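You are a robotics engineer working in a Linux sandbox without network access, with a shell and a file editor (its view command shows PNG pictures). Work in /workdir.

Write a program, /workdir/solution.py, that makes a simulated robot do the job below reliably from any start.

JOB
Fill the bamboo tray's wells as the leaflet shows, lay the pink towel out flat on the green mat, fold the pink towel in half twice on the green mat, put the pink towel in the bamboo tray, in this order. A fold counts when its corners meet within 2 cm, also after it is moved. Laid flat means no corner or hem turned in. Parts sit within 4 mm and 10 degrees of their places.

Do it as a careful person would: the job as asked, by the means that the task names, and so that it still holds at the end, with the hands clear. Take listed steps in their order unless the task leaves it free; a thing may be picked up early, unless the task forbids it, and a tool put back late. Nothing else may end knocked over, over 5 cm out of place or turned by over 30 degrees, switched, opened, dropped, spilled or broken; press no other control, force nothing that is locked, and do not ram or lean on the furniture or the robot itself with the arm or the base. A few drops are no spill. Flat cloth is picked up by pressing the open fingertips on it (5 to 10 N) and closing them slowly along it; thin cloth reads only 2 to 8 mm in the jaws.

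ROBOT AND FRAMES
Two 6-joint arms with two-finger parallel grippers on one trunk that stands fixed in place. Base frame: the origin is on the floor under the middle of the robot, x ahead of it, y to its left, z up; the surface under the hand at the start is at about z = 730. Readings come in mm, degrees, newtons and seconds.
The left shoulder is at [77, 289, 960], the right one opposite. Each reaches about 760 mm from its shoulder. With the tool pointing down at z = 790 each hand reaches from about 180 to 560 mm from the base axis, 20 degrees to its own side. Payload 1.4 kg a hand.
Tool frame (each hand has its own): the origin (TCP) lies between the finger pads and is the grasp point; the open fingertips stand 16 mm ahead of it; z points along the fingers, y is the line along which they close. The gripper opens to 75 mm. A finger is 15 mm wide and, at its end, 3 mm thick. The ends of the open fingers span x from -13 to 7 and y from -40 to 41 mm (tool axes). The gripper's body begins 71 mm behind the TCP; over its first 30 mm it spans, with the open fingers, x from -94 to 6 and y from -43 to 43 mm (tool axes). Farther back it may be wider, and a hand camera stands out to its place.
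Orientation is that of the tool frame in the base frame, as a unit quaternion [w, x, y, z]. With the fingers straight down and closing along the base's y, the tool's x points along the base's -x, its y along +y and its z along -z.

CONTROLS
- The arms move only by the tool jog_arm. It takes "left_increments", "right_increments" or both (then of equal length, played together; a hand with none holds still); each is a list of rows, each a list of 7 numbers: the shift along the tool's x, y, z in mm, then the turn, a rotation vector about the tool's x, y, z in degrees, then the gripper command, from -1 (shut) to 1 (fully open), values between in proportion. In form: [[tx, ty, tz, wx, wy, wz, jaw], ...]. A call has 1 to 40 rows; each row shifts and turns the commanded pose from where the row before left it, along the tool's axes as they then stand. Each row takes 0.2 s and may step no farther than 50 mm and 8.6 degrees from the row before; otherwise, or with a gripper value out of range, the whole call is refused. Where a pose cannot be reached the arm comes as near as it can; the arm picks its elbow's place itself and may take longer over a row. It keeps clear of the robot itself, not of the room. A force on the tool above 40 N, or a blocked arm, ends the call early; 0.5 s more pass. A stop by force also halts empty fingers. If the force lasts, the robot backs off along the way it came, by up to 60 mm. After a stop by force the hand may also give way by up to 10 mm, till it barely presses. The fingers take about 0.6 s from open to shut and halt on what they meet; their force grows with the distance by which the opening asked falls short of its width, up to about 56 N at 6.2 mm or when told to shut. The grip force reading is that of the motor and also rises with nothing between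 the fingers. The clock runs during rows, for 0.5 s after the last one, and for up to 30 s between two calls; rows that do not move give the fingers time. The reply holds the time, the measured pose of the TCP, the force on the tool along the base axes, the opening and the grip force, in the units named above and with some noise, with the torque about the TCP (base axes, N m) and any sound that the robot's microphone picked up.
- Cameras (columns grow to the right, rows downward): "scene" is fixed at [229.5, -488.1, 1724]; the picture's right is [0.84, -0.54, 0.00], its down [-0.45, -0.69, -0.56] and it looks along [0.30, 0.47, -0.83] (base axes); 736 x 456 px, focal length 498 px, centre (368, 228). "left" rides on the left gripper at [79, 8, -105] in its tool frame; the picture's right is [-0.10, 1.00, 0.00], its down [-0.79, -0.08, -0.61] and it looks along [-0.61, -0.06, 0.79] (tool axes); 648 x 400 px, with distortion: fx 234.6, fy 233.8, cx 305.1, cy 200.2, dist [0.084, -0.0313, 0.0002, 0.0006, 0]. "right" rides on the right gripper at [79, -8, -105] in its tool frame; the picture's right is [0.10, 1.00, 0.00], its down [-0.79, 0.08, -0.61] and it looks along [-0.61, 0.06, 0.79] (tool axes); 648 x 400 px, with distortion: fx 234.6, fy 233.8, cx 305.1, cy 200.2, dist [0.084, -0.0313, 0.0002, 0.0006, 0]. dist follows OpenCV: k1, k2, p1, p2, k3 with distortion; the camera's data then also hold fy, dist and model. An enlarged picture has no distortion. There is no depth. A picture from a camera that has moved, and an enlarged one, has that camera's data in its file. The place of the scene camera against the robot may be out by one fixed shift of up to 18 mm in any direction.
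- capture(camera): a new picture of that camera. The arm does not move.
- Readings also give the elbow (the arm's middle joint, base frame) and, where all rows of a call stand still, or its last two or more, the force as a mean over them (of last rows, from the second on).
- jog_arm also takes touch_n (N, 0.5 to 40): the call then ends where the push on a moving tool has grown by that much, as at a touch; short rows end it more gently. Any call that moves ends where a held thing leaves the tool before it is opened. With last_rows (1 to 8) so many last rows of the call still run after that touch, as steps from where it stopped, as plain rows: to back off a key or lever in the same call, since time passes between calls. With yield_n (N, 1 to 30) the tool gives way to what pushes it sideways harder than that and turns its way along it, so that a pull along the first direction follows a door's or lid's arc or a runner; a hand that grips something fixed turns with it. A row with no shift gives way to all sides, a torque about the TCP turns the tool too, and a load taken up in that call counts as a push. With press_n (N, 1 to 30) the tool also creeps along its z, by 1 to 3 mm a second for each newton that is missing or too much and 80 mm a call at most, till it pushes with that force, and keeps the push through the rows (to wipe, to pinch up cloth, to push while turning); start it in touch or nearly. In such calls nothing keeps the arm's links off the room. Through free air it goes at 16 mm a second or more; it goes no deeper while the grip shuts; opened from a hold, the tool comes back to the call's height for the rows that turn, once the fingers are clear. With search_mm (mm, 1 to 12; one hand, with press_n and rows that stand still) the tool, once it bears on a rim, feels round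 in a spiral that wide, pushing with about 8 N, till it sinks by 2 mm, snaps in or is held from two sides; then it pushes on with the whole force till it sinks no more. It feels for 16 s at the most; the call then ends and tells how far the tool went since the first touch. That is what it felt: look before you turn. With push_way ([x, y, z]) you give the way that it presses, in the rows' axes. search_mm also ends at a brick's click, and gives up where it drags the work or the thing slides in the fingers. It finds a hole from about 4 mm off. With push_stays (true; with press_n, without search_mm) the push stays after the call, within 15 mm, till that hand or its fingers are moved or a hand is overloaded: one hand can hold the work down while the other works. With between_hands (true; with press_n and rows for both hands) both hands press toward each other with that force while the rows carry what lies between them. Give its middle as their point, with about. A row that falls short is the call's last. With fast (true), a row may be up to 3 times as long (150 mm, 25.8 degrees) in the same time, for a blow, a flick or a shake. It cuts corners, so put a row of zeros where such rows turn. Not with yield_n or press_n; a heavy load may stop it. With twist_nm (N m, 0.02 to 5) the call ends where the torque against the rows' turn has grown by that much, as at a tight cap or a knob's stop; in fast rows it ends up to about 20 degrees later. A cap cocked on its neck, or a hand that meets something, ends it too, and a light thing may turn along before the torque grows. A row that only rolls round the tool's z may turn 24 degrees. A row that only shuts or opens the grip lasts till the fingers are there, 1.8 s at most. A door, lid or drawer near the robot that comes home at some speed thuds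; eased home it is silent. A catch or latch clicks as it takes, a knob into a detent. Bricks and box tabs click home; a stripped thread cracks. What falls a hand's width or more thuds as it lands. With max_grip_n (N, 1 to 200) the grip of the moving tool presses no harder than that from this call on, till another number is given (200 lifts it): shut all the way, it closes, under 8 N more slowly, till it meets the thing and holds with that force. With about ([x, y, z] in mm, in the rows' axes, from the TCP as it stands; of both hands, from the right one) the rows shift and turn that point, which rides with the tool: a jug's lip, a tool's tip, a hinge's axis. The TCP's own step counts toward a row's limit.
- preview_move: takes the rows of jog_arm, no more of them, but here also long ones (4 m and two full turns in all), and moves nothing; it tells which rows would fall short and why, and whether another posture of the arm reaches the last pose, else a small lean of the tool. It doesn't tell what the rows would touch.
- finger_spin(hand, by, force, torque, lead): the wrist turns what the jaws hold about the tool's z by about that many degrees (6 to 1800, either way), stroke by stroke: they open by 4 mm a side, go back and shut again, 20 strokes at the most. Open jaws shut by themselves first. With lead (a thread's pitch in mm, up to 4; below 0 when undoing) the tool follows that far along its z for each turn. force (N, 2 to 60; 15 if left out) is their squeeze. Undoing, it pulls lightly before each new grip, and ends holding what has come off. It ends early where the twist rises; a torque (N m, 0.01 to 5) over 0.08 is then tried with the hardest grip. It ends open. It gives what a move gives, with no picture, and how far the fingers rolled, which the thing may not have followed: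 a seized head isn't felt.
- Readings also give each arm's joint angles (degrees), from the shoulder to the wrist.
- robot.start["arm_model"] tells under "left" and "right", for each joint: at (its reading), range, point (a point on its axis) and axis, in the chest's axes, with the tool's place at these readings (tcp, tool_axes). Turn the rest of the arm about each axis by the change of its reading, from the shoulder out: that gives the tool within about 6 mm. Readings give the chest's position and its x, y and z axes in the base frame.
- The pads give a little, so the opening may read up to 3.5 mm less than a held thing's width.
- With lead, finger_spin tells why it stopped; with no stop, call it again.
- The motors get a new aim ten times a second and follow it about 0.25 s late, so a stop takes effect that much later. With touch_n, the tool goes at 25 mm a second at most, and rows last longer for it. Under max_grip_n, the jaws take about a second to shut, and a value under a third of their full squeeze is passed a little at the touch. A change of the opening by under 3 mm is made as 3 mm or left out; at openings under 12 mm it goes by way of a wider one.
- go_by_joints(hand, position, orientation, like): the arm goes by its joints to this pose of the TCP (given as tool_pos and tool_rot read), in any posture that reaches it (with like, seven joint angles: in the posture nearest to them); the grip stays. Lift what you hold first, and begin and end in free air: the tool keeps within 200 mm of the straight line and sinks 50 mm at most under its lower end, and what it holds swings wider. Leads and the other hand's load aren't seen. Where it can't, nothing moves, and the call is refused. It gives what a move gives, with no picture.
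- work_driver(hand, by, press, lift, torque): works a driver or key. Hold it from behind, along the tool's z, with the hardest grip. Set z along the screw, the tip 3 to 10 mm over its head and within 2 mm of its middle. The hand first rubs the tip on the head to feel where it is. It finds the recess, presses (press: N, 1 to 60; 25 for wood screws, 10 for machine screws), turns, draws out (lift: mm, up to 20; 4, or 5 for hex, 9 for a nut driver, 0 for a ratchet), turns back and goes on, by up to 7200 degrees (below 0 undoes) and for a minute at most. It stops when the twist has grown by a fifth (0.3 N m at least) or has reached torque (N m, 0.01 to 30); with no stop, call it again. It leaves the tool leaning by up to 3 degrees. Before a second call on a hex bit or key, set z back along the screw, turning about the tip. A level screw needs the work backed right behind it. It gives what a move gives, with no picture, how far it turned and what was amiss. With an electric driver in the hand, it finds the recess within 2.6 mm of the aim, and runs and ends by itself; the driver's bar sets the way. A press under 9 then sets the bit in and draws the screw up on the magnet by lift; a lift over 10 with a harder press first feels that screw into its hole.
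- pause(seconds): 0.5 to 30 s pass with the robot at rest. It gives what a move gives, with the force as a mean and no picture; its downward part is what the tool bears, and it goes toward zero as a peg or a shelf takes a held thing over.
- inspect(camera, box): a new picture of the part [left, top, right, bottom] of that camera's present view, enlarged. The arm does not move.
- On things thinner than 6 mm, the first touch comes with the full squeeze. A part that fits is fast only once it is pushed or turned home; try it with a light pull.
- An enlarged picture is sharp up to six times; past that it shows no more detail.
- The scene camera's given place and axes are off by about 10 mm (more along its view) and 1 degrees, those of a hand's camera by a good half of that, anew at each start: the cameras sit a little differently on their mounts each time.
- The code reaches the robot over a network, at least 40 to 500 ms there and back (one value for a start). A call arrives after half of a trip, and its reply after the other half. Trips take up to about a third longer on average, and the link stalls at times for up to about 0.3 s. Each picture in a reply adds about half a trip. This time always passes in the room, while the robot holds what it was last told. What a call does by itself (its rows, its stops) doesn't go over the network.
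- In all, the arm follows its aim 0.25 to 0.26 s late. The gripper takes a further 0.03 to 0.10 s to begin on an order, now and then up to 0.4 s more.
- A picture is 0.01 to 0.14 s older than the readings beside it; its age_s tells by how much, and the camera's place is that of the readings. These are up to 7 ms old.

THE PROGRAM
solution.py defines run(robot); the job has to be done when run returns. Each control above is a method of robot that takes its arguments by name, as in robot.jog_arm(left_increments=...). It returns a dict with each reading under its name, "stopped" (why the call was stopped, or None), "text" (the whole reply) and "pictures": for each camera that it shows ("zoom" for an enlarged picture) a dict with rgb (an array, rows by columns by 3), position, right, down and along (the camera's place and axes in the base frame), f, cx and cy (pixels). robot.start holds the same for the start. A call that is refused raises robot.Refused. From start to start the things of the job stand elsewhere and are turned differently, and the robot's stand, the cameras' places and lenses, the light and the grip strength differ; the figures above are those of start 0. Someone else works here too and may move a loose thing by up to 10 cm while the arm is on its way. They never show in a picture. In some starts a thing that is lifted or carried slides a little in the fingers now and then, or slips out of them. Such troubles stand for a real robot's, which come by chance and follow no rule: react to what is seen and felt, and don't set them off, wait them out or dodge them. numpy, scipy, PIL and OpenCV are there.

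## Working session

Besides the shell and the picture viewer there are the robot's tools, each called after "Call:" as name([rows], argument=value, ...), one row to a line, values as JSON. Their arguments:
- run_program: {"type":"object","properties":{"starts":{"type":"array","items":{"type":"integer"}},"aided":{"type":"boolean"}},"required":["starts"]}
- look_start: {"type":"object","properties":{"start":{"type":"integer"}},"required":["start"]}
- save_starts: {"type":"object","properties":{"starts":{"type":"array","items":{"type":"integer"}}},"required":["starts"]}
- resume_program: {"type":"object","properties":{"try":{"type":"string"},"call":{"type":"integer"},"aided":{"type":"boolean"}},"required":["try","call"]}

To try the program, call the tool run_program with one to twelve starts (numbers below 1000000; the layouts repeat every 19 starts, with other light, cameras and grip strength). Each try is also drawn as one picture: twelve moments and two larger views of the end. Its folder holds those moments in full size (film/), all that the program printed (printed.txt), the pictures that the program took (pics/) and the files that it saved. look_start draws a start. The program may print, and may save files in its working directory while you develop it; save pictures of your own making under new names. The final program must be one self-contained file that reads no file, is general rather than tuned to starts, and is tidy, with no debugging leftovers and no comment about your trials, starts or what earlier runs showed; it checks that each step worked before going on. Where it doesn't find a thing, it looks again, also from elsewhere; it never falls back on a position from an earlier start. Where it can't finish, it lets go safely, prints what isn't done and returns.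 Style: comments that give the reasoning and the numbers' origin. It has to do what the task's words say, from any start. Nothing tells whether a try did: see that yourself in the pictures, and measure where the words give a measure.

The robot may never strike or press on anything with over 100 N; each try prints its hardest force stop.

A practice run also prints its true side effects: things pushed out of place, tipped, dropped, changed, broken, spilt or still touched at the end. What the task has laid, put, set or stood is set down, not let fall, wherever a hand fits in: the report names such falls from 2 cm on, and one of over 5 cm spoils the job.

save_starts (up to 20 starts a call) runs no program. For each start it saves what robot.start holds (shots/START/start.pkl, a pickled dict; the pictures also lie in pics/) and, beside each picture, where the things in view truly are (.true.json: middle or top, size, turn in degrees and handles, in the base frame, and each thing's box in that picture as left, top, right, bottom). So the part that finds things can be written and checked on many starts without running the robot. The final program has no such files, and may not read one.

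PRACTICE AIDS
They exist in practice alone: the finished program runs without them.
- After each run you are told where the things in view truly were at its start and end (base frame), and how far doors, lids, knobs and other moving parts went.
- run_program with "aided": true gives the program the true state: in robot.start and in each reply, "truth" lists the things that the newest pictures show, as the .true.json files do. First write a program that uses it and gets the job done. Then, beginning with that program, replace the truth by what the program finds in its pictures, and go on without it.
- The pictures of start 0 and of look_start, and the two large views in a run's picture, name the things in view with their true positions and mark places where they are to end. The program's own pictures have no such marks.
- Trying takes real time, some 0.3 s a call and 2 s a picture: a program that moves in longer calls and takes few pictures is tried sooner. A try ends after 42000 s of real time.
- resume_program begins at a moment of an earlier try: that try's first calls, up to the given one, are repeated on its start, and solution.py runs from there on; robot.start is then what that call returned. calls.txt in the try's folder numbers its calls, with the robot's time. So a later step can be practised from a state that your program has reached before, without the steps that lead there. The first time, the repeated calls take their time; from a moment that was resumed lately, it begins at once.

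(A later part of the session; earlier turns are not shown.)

```bash
cd /workdir && wc -l p*.py exp.py exphead.py devhead.py && cat exp.py
```

```text
   137 p1_base.py
   487 p2_see.py
   352 p3_move.py
   494 p4_parts.py
   159 p5_towel.py
   374 p6_cloth.py
    14 ps.py
     3 exp.py
    56 exphead.py
    51 devhead.py
  2127 total
def run(robot):
    rig=make_rig(robot); pics=survey(rig); old(rig)
    fold_towel(rig,Cloth(pics,rig.calibration.mat,735).outline[::15],3)
```

```bash
cd /workdir && cat p5_towel.py
```

```text
# ---------------------------------------------------------------------------------------------
# Seeing the towel
# ---------------------------------------------------------------------------------------------

TOWEL_LONG, TOWEL_SHORT = 418.0, 276.0  # measured on the towel lying flat
LAYER = 6.0  # what each layer adds to the folded towel's height

Tip = collections.namedtuple("Tip", "point inward angle sides square")


def sort_cloth(picture, points, mat):
    """Masks of the points that show the towel's pink, bare ground, glare on the mat (which only
    the towel is bright enough for), and anything at all."""
    view = picture.colours(points)
    u, v, _ = from_base(mat, points).transpose(2, 0, 1)
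    glare = ((view[..., 0] > 240) & (view[..., 2] >= view[..., 1])
             & (in_box(u, v, MAT_HALF[0] - 15, MAT_HALF[1] - 15) > 0))
    pale = ndimage.binary_erosion((is_pale(view) > 0.7) & (is_pink(view) < 0.1) & ~glare,
                                  iterations=2)  # blurred edges are pale too, but thin
    bare = (is_mat(view) > 0.6) | (is_wood(view) > 0.8) | pale
    return np.array([is_pink(view) > 0.3, bare, glare, view.max(-1) > 8])


def evenly(line, step):
    """A closed line, smoothed a little and with its points `step` apart."""
    line = ndimage.gaussian_filter1d(line, 1.0, axis=0, mode="wrap")
    line = np.vstack([line, line[:1]])
    along = np.r_[0, np.cumsum(length(np.diff(line, axis=0)))]
    return np.stack([np.interp(np.arange(0, along[-1], step), along, k) for k in line.T], 1)


class Cloth:
    """The towel's footprint at the height z: what some picture shows pink and none shows bare,
    so that several views carve away what a heap's height adds to each."""

    def __init__(self, pictures, mat, z):
        plan = Plan(mat[:2] - (350, 490), mat[:2] + (350, 490), 2)
        points = plan.points(z)
        pink, bare, glare, seen = np.any([sort_cloth(p, points, mat) for p in pictures], 0)
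        labels, count = ndimage.label(ndimage.binary_opening((pink | glare) & ~bare, np.ones((3, 3))))
        self.area = 0.0
        if not count:
            return
        mask = labels == 1 + np.argmax(ndimage.sum(pink, labels, range(1, count + 1)))
        mask = ndimage.binary_fill_holes(ndimage.binary_closing(mask, np.ones((3, 3))))
        contour = max(cv2.findContours(np.uint8(mask), cv2.RETR_EXTERNAL, cv2.CHAIN_APPROX_NONE)[0],
                      key=len)[:, 0]
        self.area = mask.sum() * plan.cell**2
        self.whole = (ndimage.binary_dilation(mask, iterations=3) & ~mask & ~seen).sum() < 12
        self.outline = evenly(points[contour[:, 1], contour[:, 0]], 2.0)
        self.z, self.mat = z, mat.copy()

    def tips(self):
        """Where the outline comes to a point, judged over 30 mm to either side."""
        line = self.outline
        before, after = (unit(np.roll(line, k, 0) - line) for k in (15, -15))
        inward = unit(before + after)
        angle = np.degrees(np.arccos(np.clip((before * after).sum(1), -1, 1)))
        winding = np.cross(line, np.roll(line, -1, 0))[:, 2].sum()
        angle[np.cross(after, before)[:, 2] * winding < 0] = 180  # a notch is no tip
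        sharpest = (angle == ndimage.minimum_filter1d(angle, 21, mode="wrap")) & (angle < 140)
        tips = []
        for k in np.flatnonzero(sharpest):
            # A corner that lies out has two straight hems, 80 mm long at least, at a right angle.
            hems = [line.take(k + way * np.arange(5, 41), 0, mode="wrap") for way in (-1, 1)]
            sides = [unit(hem[-1] - hem[0]) for hem in hems]
            bow = max(abs(np.cross(hem - hem[0], side)[:, 2]).max() for hem, side in zip(hems, sides))
            square = ramp(abs(sides[0] @ sides[1]), 0.4, 0.15) * ramp(bow, 8, 3)
            tips.append(Tip(line[k], inward[k], angle[k], sides, square))
        return tips

    def shift_seen(self, picture, point, radius):
        """How far off a picture from close by shows the outline around a point to be, the nearest
        parts counting most; None if no shift of up to 12 mm makes it fit."""
        plan = Plan(point[:2] - radius, point[:2] + radius + 0.5, 1)
        points = plan.points(self.z)
        pink, bare, _, _ = sort_cloth(picture, points, self.mat)
        votes = (1.0 * pink - bare) / (1 + (2.5 * length(plan.xy - point[:2]) / radius) ** 4)
        inside = np.full(np.array(votes.shape) + 24, -1, np.float32)
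        cv2.fillPoly(inside, [np.int32((self.outline[:, :2] - plan.low + 12)[:, ::-1].round())], 1)
        misfit = (abs(votes).sum() - cv2.matchTemplate(inside, np.float32(votes), cv2.TM_CCORR)) / 2
        shifts = 12 - np.mgrid[:25, :25].transpose(1, 2, 0)
        best = np.unravel_index(np.argmin(misfit + 2 * length(shifts)), misfit.shape)
        note("shift", shifts[best], misfit[best] / radius, abs(votes).sum() / radius**2)  # DEV
        fits = misfit[best] < 9 * radius and abs(shifts[best]).max() < 12
        return vec(*shifts[best], 0) if fits else None


class Sheet:
    """The four straight sides that fit a Cloth's outline best. `along` is the direction of the
    long ones that is nearest to a given way; `across` points to the right of it. corners[a][b]
    is at the end -along (a = 0) or +along (a = 1), and on the side -across or +across."""

    def __init__(self, cloth, way):
        _, (first, second), angle = cv2.minAreaRect(np.float32(cloth.outline[:, :2]))
        along = toward(angle + 90 * (second > first))
        along *= 1 if along @ way > 0 else -1
        axes = np.stack([along, np.cross(along, Z)])
        local = cloth.outline @ axes.T
        low, high = local.min(0), local.max(0)
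        local, half = (local - (low + high) / 2), (high - low) / 2
        nearest = np.argmin(half - abs(local), 1)
        lines, self.waviness = {}, 0.0
        for k, side in itertools.product((0, 1), (0, 1)):
            some = local[(nearest == k) & ((local[:, k] > 0) == side) & (abs(local[:, 1 - k]) < half[1 - k] - 15)]
            lines[k, side] = np.polyfit(some[:, 1 - k], some[:, k], 1) if len(some) > 10 else vec(0, 0)
            self.waviness = max([self.waviness, *abs(np.polyval(lines[k, side], some[:, 1 - k]) - some[:, k])])
        self.corners = np.array([[((low + high) / 2 + np.linalg.solve(
            [[1, -lines[0, a][0]], [-lines[1, b][0], 1]], [lines[0, a][1], lines[1, b][1]])) @ axes + MAT_Z * Z
            for b in (0, 1)] for a in (0, 1)])
        self.middle = self.corners.mean((0, 1))
        self.lengths = length(self.corners[1] - self.corners[0])
        self.widths = length(self.corners[:, 1] - self.corners[:, 0])
        self.along = unit((self.corners[1] - self.corners[0]).sum(0))
        self.across = np.cross(self.along, Z)
        # A corner that is turned in leaves a gap between the outline and where its sides meet.
        self.gaps = length((cloth.outline[:, None, None] - self.corners)[..., :2]).min(0)

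    def measures(self, lengths, widths, gap):
        """Whether both long and both short sides lie within these bounds and no corner is missing."""
        return (all(lengths[0] < side < lengths[1] for side in self.lengths)
                and all(widths[0] < side < widths[1] for side in self.widths)
                and max(self.gaps.max(), self.waviness) < gap)


def long_hems(cloth):
    """Pairs of tips, the left one first, by how likely they are the ends of a long hem: about as
    far apart as that hem is long, and best of all square corners whose sides point at each other."""
    def likelihood(pair):
        way = pair[0].point - pair[1].point
        score = -max(TOWEL_LONG - 5 - length(way), 2.5 * (length(way) - TOWEL_LONG - 10), 0)
        for tip in pair:
            aligned = max(abs(side @ unit(way)) for side in tip.sides)
            score += 60 * tip.square * ramp(aligned, 0.85, 0.97) - max(tip.angle - 100, 0)
        return score

    pairs = itertools.combinations(sorted(cloth.tips(), key=lambda tip: -tip.point[1]), 2)
    return sorted(((likelihood(pair), *pair) for pair in pairs), key=lambda entry: -entry[0])


def see_towel(rig, expected, layers=1):
    """Looks at the towel where it is expected, from at least two sides and until all of its
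    outline has been seen. If it is not there, the whole mat is searched."""
    mat, pictures = rig.calibration.mat, []
    thirds = [to_base(mat, [(u - 60, v + dv, MAT_Z) for u in (-200, 0, 150) for dv in (-150, 150)])
              for v in (250, -250, 0)]
    for _ in range(7):
        pictures.append(look_over(rig, expected, pictures))
        cloth = Cloth(pictures, rig.calibration.mat, MAT_Z + min(layers * LAYER - 1, 16))
        if cloth.area > 0.08 * TOWEL_LONG * TOWEL_SHORT:
            expected = cloth.outline[::15]
            if cloth.whole and len(pictures) >= 2:
                keep("cloth", pictures[-1], outline=cloth.outline, tips=[tuple(t) for t in cloth.tips()], area=cloth.area)  # DEV
                return cloth
        elif thirds:
            expected = thirds.pop(0)
    raise Trouble("the towel cannot be seen whole")
```

```bash
cd /workdir && cat p6_cloth.py
```

```text
# ---------------------------------------------------------------------------------------------
# Handling cloth. Places here are those of the point between the fingertips.
# ---------------------------------------------------------------------------------------------

TIP = vec(-3, 0, TIP_AHEAD)  # the middle of the fingers' ends, in tool axes
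LEANS = sorted(np.arange(-40, 76, 2.5), key=abs)
HOVER = 100.0  # over the mat, and so over the parts in their wells


def tip_pose(point, axes):
    return point - axes @ TIP, axes


def tip_of(rig, hand):
    place, axes = rig.pose(hand)
    return place + axes @ TIP


def within_reach(rig, hand, point, axes):
    """The pose with the fingertips at the point, leaned away from the shoulder or toward it, and
    if need be turned, no more than the arm needs."""
    for swing in (0, -15, 15, -30, 30):
        for angle in LEANS:
            pose = tip_pose(point, leaning(turn(Z * swing) @ axes, point - ARM_BASE[hand], angle))
            if rig.room(hand, *pose) > 1:
                return pose
    raise Trouble(f"the towel's way is out of the {hand} arm's reach")


def carry(rig, paths, speed, **options):
    """Leads fingertips through (point, axes) waypoints. Cloth does not mind how the hand leans,
    so the axes give way wherever the arm could not follow otherwise."""
    keys = {hand: [(tip_of(rig, hand), rig.pose(hand)[1]), *path] for hand, path in paths.items()}
    legs = np.max([[length(b[0] - a[0]) for a, b in zip(path, path[1:])]
                   for path in keys.values()], 0)
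    poses = {hand: [within_reach(rig, hand, a + part * (b - a),
                                 a_axes @ turn(part * turn_vector(a_axes.T @ b_axes)))
                    for (a, a_axes), (b, b_axes), leg in zip(path, path[1:], legs)
                    for part in np.linspace(0, 1, 2 + int(leg / 50))[1:]]
             for hand, path in keys.items()}
    return rig.move(poses, speed, **options)


def holds_cloth(rig, *hands):
    """Empty jaws read 0 mm; a single hem in them reads 2 mm."""
    return all(1 < rig.width[hand] < 20 for hand in hands)


def bring(rig, paths, speed, **options):
    """carry() for hands that hold the towel. True if they arrived and still hold it."""
    return carry(rig, paths, speed, **options) and holds_cloth(rig, *paths)


def raise_cloth(rig, hands, height):
    """Lifts what has just been pinched. Pressing leaves the command a degree or two off the hand,
    which would throw a long call off by a centimetre; this short one brings the two together."""
    return bring(rig, {hand: [(at_height(tip_of(rig, hand), MAT_Z + height), rig.pose(hand)[1])]
                       for hand in hands}, 70)


def let_go(rig, hands, opening=44):
    """Opens slowly and draws the fingers out along their length, so that the pinched ridge can
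    unroll behind them; then rises clear."""
    rig.grip({hand: np.linspace(0, opening, 4)[1:].clip(min(rig.width[hand], opening)) for hand in hands})
    back = {hand: tip_of(rig, hand) - 45 * rig.pose(hand)[1][:, 2] + 15 * Z for hand in hands}
    carry(rig, {hand: [(back[hand], rig.pose(hand)[1])] for hand in hands}, 60)
    carry(rig, {hand: [(back[hand] + 75 * Z, rig.pose(hand)[1])] for hand in hands}, 150)


Pinch = collections.namedtuple("Pinch", "cost hand point axes")


def plan_pinch(rig, hand, point, heading, leeway=0, pitch=0, lean=0 * Z):
    """The tool axes nearest to this heading and pitch with which the hand can pinch at the point;
    the cost is how many degrees off they are, and infinite if there are none. Both fingertips
    must bear, so the hand is only rolled by what `lean` (degrees along a way) asks for."""
    options = [(abs(swing) * 0.6 + abs(tilt - pitch), swing, tilt)
               for swing in range(-leeway, leeway + 1, 10) for tilt in range(-30, 41, 5)]
    for cost, swing, tilt in sorted(options):
        axes = leaning(attitude(heading + swing, tilt), lean, length(lean))
        if all(rig.room(hand, *tip_pose(at_height(point, MAT_Z + up), axes)) > 1 for up in (5, HOVER)):
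            return Pinch(cost, hand, at_height(point, MAT_Z), axes)
    return Pinch(math.inf, hand, point, None)


def pinch(rig, cloth, plan, opening, force, radius):
    """Looks from close by whether the towel still lies as it did within `radius` of the planned
    point, presses the open fingertips on it and closes them slowly along it. Gives how far the
    towel lay off; None if it has been moved away or if the jaws stay empty."""
    _, hand, point, axes = plan
    rig.travel({hand: tip_pose(point + HOVER * Z, axes)}, {hand: FULL_OPENING}, rest=2)
    shift = cloth.shift_seen(rig.look(hand), point, radius)
    if shift is None:
        return None
    # A finger's end reaches 10 mm to either side of its middle, so pitch makes one edge lower.
    above = tip_pose(point + shift + (22 + 10 * abs(axes[2, 0]) + opening / 2 * abs(axes[2, 1])) * Z, axes)
    rig.move({hand: [above]}, 120, {hand: opening})
    rig.settle({hand: above}, within=1.5, tries=2)
    dev_pinch(rig, hand, "above", point + shift)  # DEV
    press_down(rig, hand, force, [opening] * 12)
    dev_pinch(rig, hand, "pressed", point + shift)  # DEV
    # The ridge collapsing between the fingers can pass for a thing lost, which ends the call.
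    openings = np.linspace(opening, 0, 9)[1:]
    while len(openings) and not press_down(rig, hand, force, openings):
        openings = openings[1:][openings[1:] < rig.width[hand] - 2]
    dev_pinch(rig, hand, "shut", point + shift)  # DEV
    return shift if holds_cloth(rig, hand) else None


def release(rig):
    """Ends a move that has not gone as planned: whatever is still held is lowered to the mat, and
    the hands let go and rise clear."""
    holding = [hand for hand in HANDS if holds_cloth(rig, hand)]
    if any(tip_of(rig, hand)[2] > MAT_Z + 45 for hand in holding):
        carry(rig, {hand: [(at_height(tip_of(rig, hand), MAT_Z + 40),
                            attitude(bearing(-rig.pose(hand)[1][:, 0])))] for hand in holding}, 100)
    low = [hand for hand in HANDS if rig.width[hand] < 20 or tip_of(rig, hand)[2] < MAT_Z + 80]
    if low:
        let_go(rig, low)


# ---------------------------------------------------------------------------------------------
# Laying the towel out. The work frame has its origin under the middle of the flat towel's near
# hem, and the mat's axes.
# ---------------------------------------------------------------------------------------------

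def tray_gap(rig, points):
    """The least distance of the points from the tray, in plan."""
    return length(np.maximum(abs(from_base(rig.calibration.tray, points)[:, :2]) - TRAY_HALF, 0)).min()


def footprint(work):
    return to_base(work, [(u, v, MAT_Z) for u in np.linspace(0, TOWEL_SHORT, 7)
                          for v in np.linspace(-TOWEL_LONG / 2, TOWEL_LONG / 2, 7)])


def work_frame(rig):
    """The near hem lies 25 mm inside the mat, and no nearer than x = 258, where a hand's camera
    would meet the robot's beam. With the middle at y = 145 the left hand reaches the towel's right
    end to fold it and the right hand its middle to take it away; the tray may force it leftward."""
    mat = rig.calibration.mat
    u, v, _ = from_base(mat, (258, 145, 0))
    for v in np.arange(min(v, MAT_HALF[1] - 235), MAT_HALF[1] - 225, 5):
        work = to_base(mat, (max(u, 25 - MAT_HALF[0]), v, 0)) + mat[2] * Z
        if tray_gap(rig, footprint(work)) > 15:
            break
    return work


CORNER_INSET, CORNER_OPENING, CORNER_FORCE = 15, 44, 6  # a deeper pinch leaves the corner turned in


def plan_corner(rig, hand, tip):
    """A corner is pinched across its bisector. Facing the heap, the hand is pitched forward to
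    keep the fingers' sloping backs off it."""
    point, heading = tip.point + CORNER_INSET * tip.inward, bearing(tip.inward)
    return min(plan_pinch(rig, hand, point, heading, 80, 20), plan_pinch(rig, hand, point, heading + 180, 80),
               key=lambda plan: plan.cost)


def tow(rig, cloth, plan, work):
    """Draws one corner along the mat's near edge toward the tray. That pulls the heap out and
    straightens the hem from this corner to the next."""
    hand = plan.hand
    rig.travel({other(hand): rest_pose(other(hand))})
    goals = to_base(work, [(35, v, MAT_Z) for v in range(-100, -330, -10)])
    goal = goals[0]
    for point in goals:
        if tray_gap(rig, [point]) < 35 or length(point - ARM_BASE[hand] * (1, 1, 0) - MAT_Z * Z) > 500:
            break
        goal = point
        if length(point - plan.point) > 340:
            break
    axes = attitude(work[2] + 60, 15) if hand == "right" else attitude(work[2] + 35, 15)
    note("TOW", hand, plan.point, goal)  # DEV
    if (pinch(rig, cloth, plan, CORNER_OPENING, CORNER_FORCE, 60) is not None and raise_cloth(rig, [hand], 40)
            and bring(rig, {hand: [((plan.point + goal) / 2 + 60 * Z, axes), (goal + 45 * Z + 25 * Y, axes),
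                                   (goal + 12 * Z, axes)]}, 130, rest=1)):
        let_go(rig, [hand], 36)


def spread(rig, cloth, plans, work):
    """Lifts the towel by the ends of a long hem, draws that hem taut, and lays the towel down
    toward the robot, dragging it a little so that it comes to lie smooth."""
    def way(span, stages):
        return {hand: [(to_base(work, (u, SIDE[hand] * span / 2, MAT_Z + z)),
                        attitude(work[2] - 40 * SIDE[hand], 15)) for u, z in stages] for hand in HANDS}

    def span():
        return length(tip_of(rig, "left") - tip_of(rig, "right"))

    # The hanging hem is to touch down as far out as the leaflet leaves room for.
    far = TOWEL_SHORT + 50
    if rig.leaflet is not None:
        foot = from_base(work, to_base(rig.leaflet, [(0, v, 0) for v in np.linspace(-1, 1, 15) * LEAFLET_HALF]))
        far = max(TOWEL_SHORT, min([far] + [u - 25 for u, v, _ in foot if abs(v) < TOWEL_LONG / 2 + 30]))
    rig.travel({"right": rest_pose("right")})
    if (all(pinch(rig, cloth, plan, CORNER_OPENING, CORNER_FORCE, 60) is not None for plan in plans)
            and raise_cloth(rig, HANDS, 50)
            and bring(rig, way(min(span(), 370), [(170, TOWEL_SHORT + 15)]), 150, rest=1)):
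        carry(rig, way(TOWEL_LONG - 15, [(170, TOWEL_SHORT + 15)]), 25, touch_n=5)
        note("SPAN", span(), far, rig.width); tw("taut")  # DEV
        taut = span() - 6
        if (holds_cloth(rig, *HANDS) and bring(rig, way(taut, [(far, TOWEL_SHORT + 10)]), 130, rest=2)
                and bring(rig, way(taut, [(far - 50, 245), (110, 110), (45, 40), (12, 13)]), 130, rest=1)):
            tw("laid")  # DEV
            let_go(rig, HANDS, 36)


def lay_out(rig, cloth, work):
    """One move toward a flat towel: both hands spread it if they can take the ends of a long hem;
    otherwise one hand tows the corner that is easiest to take."""
    hems = long_hems(cloth)
    for score, left, right in hems[:4]:
        way = left.point - right.point
        if score > hems[0][0] - 50 and length(way) > 320 and abs(bearing(way) - 90) < 60:
            plans = [plan_corner(rig, "left", left), plan_corner(rig, "right", right)]
            note("PAIR", score, left.point, right.point, [p.cost for p in plans])  # DEV
            if sum(plan.cost for plan in plans) < 100:
                return spread(rig, cloth, plans, work)
    ends = [tip for _, *pair in hems[:1] for tip in pair]
    plans = [(plan.cost + tip.point[0] / 5 + tip.point[1] / 5 + 100 * all(tip is not end for end in ends), plan)
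             for tip in cloth.tips() for plan in (plan_corner(rig, hand, tip) for hand in HANDS)]
    cost, plan = min(plans, key=lambda entry: entry[0], default=(math.inf, None))
    if cost == math.inf:
        raise Trouble("no hand can reach a corner of the towel")
    return tow(rig, cloth, plan, work)


# ---------------------------------------------------------------------------------------------
# Folding it and putting it away
# ---------------------------------------------------------------------------------------------

def fold_along(rig, cloth, sheet, work):
    """The first fold. Each hand pinches the middle of a short hem; lifted, the halves hang side by
    side, and they are laid down toward the robot. False if the hands cannot reach the hems."""
    # The far half ends on top, on the inside of the bend at the jaws, where it gains 9 mm on the
    # other; a pinch half of that farther out evens them up.
    ends = sheet.corners.mean(1) + 4.5 * sheet.across
    plans = [plan_pinch(rig, hand, end - 13 * SIDE[hand] * sheet.along, bearing(-SIDE[hand] * sheet.along))
             for hand, end in zip(HANDS, ends[::-1])]
    if max(plan.cost for plan in plans) == math.inf:
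        return False
    rig.travel({"right": rest_pose("right")})
    if all(pinch(rig, cloth, plan, 50, 8, 260) is not None for plan in plans):
        span = length((tip_of(rig, "left") - tip_of(rig, "right"))[:2])

        def way(stages):
            return {hand: [(to_base(work, (u, SIDE[hand] * span / 2, MAT_Z + z)),
                            leaning(attitude(work[2] - 90 * SIDE[hand]), toward(work[2]), lean))
                           for u, z, lean in stages] for hand in HANDS}

        # The hems graze the mat at first, so that they trail instead of curling under.
        if (raise_cloth(rig, HANDS, 40) and raise_cloth(rig, HANDS, 160)
                and bring(rig, way([(235, 160, 0)]), 130, rest=2)
                and bring(rig, way([(205, 138, 0), (115, 105, 0), (65, 62, 5), (35, 36, 9), (15, 12, 15)]), 110, rest=1)):
            let_go(rig, HANDS, 40)
    return True


FLAP_INSET, FLAP_OPENING, FLAP_SIDE = 31, 54, 55


def fold_across(rig, cloth, strip):
    """The second fold. The left hand pinches a ridge across both layers at the strip's right end
    and turns that end over onto the left one. False if it cannot reach."""
    along, across = strip.along, strip.across
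    start, goal = strip.corners[:, 1] - FLAP_SIDE * across
    plan = plan_pinch(rig, "left", start + FLAP_INSET * along, bearing(across))
    if plan.cost == math.inf:
        return False
    rig.travel({"right": rest_pose("right")})
    shift = pinch(rig, cloth, plan, FLAP_OPENING, 10, 200)
    if shift is None:
        return True
    # Let go, the ridge and the flap beyond it unroll by their length less 9 mm that slipped under
    # the fingertips. The more the hand has leaned over, the less the two layers part in doing so:
    # 13 mm at 55 degrees, which is all that the gripper's body allows at the table.
    start = plan.point + shift
    goal = goal + shift - (FLAP_INSET + FLAP_OPENING / 2 - 9) * along - 2 * across
    upright = attitude(bearing(across))

    def way(*stages):
        return {"left": [(start + part * (goal - start) + z * Z, leaning(upright, -along, lean))
                         for part, z, lean in stages]}

    if (bring(rig, {"left": [(start + 12 * along + 35 * Z, plan.axes)]}, 70)
            and bring(rig, way((0.2, 88, 16), (0.45, 110, 38), (0.75, 82, 55), (0.9, 49, 55)), 100)
            and bring(rig, way((1, 23, 55)), 60, rest=1)):
        note("W", rig.width["left"], tip_of(rig, "left") - goal); dev_quad("down", along)  # DEV
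        let_go(rig, ["left"])
    return True


def plan_packet(rig, hand, packet):
    """The packet is taken by the middle of its second crease: one fingertip on top of it, and the
    other, by a lean of 12 degrees, down on the mat before it."""
    return plan_pinch(rig, hand, packet.corners[0].mean(0) + 20 * packet.along, bearing(packet.across),
                      lean=12 * packet.along)


def drag_packet(rig, cloth, packet, plan, goal, heading):
    """Draws the packet, crease first, until its middle is at `goal` and it heads that way. Hanging
    free, its layers would slide; so the crease is only raised by 110 mm and the hems stay on the
    ground, where they follow like a short trailer that pivots 75 mm behind the hand."""
    hand, first = plan.hand, bearing(-packet.along)
    rig.travel({other(hand): rest_pose(other(hand))})
    if pinch(rig, cloth, plan, 64, 8, 200) is None or not raise_cloth(rig, [hand], 35):
        return False

    def stage(pivot, angle, ahead=75, z=110):
        return (at_height(pivot + ahead * toward(angle), MAT_Z + z),
                leaning(attitude(angle + 90), -toward(angle), 12))

    start, end = tip_of(rig, hand) - 55 * toward(first), goal - 74 * toward(heading)
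    course = first + wrap(bearing(end - start) - first) * ramp(length((end - start)[:2]), 40, 120)
    heading = course + wrap(heading - course)
    way = [stage(start, first), stage(start + 0.3 * (end - start), course)]
    way += [stage(end, angle) for angle in np.linspace(course, heading, 2 + int(abs(heading - course) / 20))]
    floor = ground_at(rig.calibration.tray, goal) - MAT_Z
    # Laid down, the packet's middle is 64 mm behind the fingertips.
    if (bring(rig, {hand: way}, 100)
            and bring(rig, {hand: [stage(end, heading, 112, 62), stage(end, heading, 138, floor + 16)]}, 70, rest=1)):
        dev_quad("set down", -toward(heading))  # DEV
        let_go(rig, [hand])
        return True
    return False


def in_tray(rig, cloth):
    u, v, _ = from_base(rig.calibration.tray, cloth.outline).T
    return max(abs(u).max() - TRAY_HALF[0], -v.min() - TRAY_HALF[1], v.max() - RACK_FROM_V - 10) < 0


def fold_towel(rig, expected, stop=4):
    """Lays the towel out, folds it twice and puts it in the tray. It is looked at after every move,
    and its outline tells whether to go on, to try that move again, or to begin anew."""
    # Bounds of the long and the short sides and of a corner's gap after each step. A fold that is
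    # 2 cm off makes the outline 1 cm larger.
    shapes = (((404, 430), (263, 288), 11), ((395, 430), (122, 150), 18), ((190, 222), (122, 160), 25))
    done, way = 0, Y
    for _ in range(18):
        cloth = see_towel(rig, expected, 2**done)
        sheet, work = Sheet(cloth, way), work_frame(rig)
        dev_sheet(rig, done, cloth, sheet)  # DEV
        if done < 3 and sheet.measures(*shapes[done]):
            done += 1
        elif done and not sheet.measures(*shapes[done - 1]):
            done = 0
        if done >= stop: return  # DEV
        expected, way = footprint(work), Y
        if done == 3:
            if in_tray(rig, cloth):
                return
            plan, tray = plan_packet(rig, "right", sheet), rig.calibration.tray
            goal, heading = to_base(tray, (0, -16, MAT_Z)), tray[2] + 90
            if plan.cost == math.inf:  # the left hand first brings it within the right one's reach
                plan, goal, heading = plan_packet(rig, "left", sheet), vec(work[0] + 80, 210, MAT_Z), -90
            if plan.cost == math.inf:
                raise Trouble("no hand can reach the folded towel")
            moved = drag_packet(rig, cloth, sheet, plan, goal, heading)
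            way = -toward(heading) if moved else sheet.along
            expected = circle(goal if moved else sheet.middle, 130, 12)[:, 0]
        elif done == 2 and fold_across(rig, cloth, sheet):
            expected = circle(sheet.middle + 100 * sheet.along, 130, 12)[:, 0]
        elif done == 1 and fold_along(rig, cloth, sheet, work):
            expected = expected[:28]
        else:
            done = 0
            lay_out(rig, cloth, work)
        release(rig)
    raise Trouble("the towel does not come to lie as it should")
```

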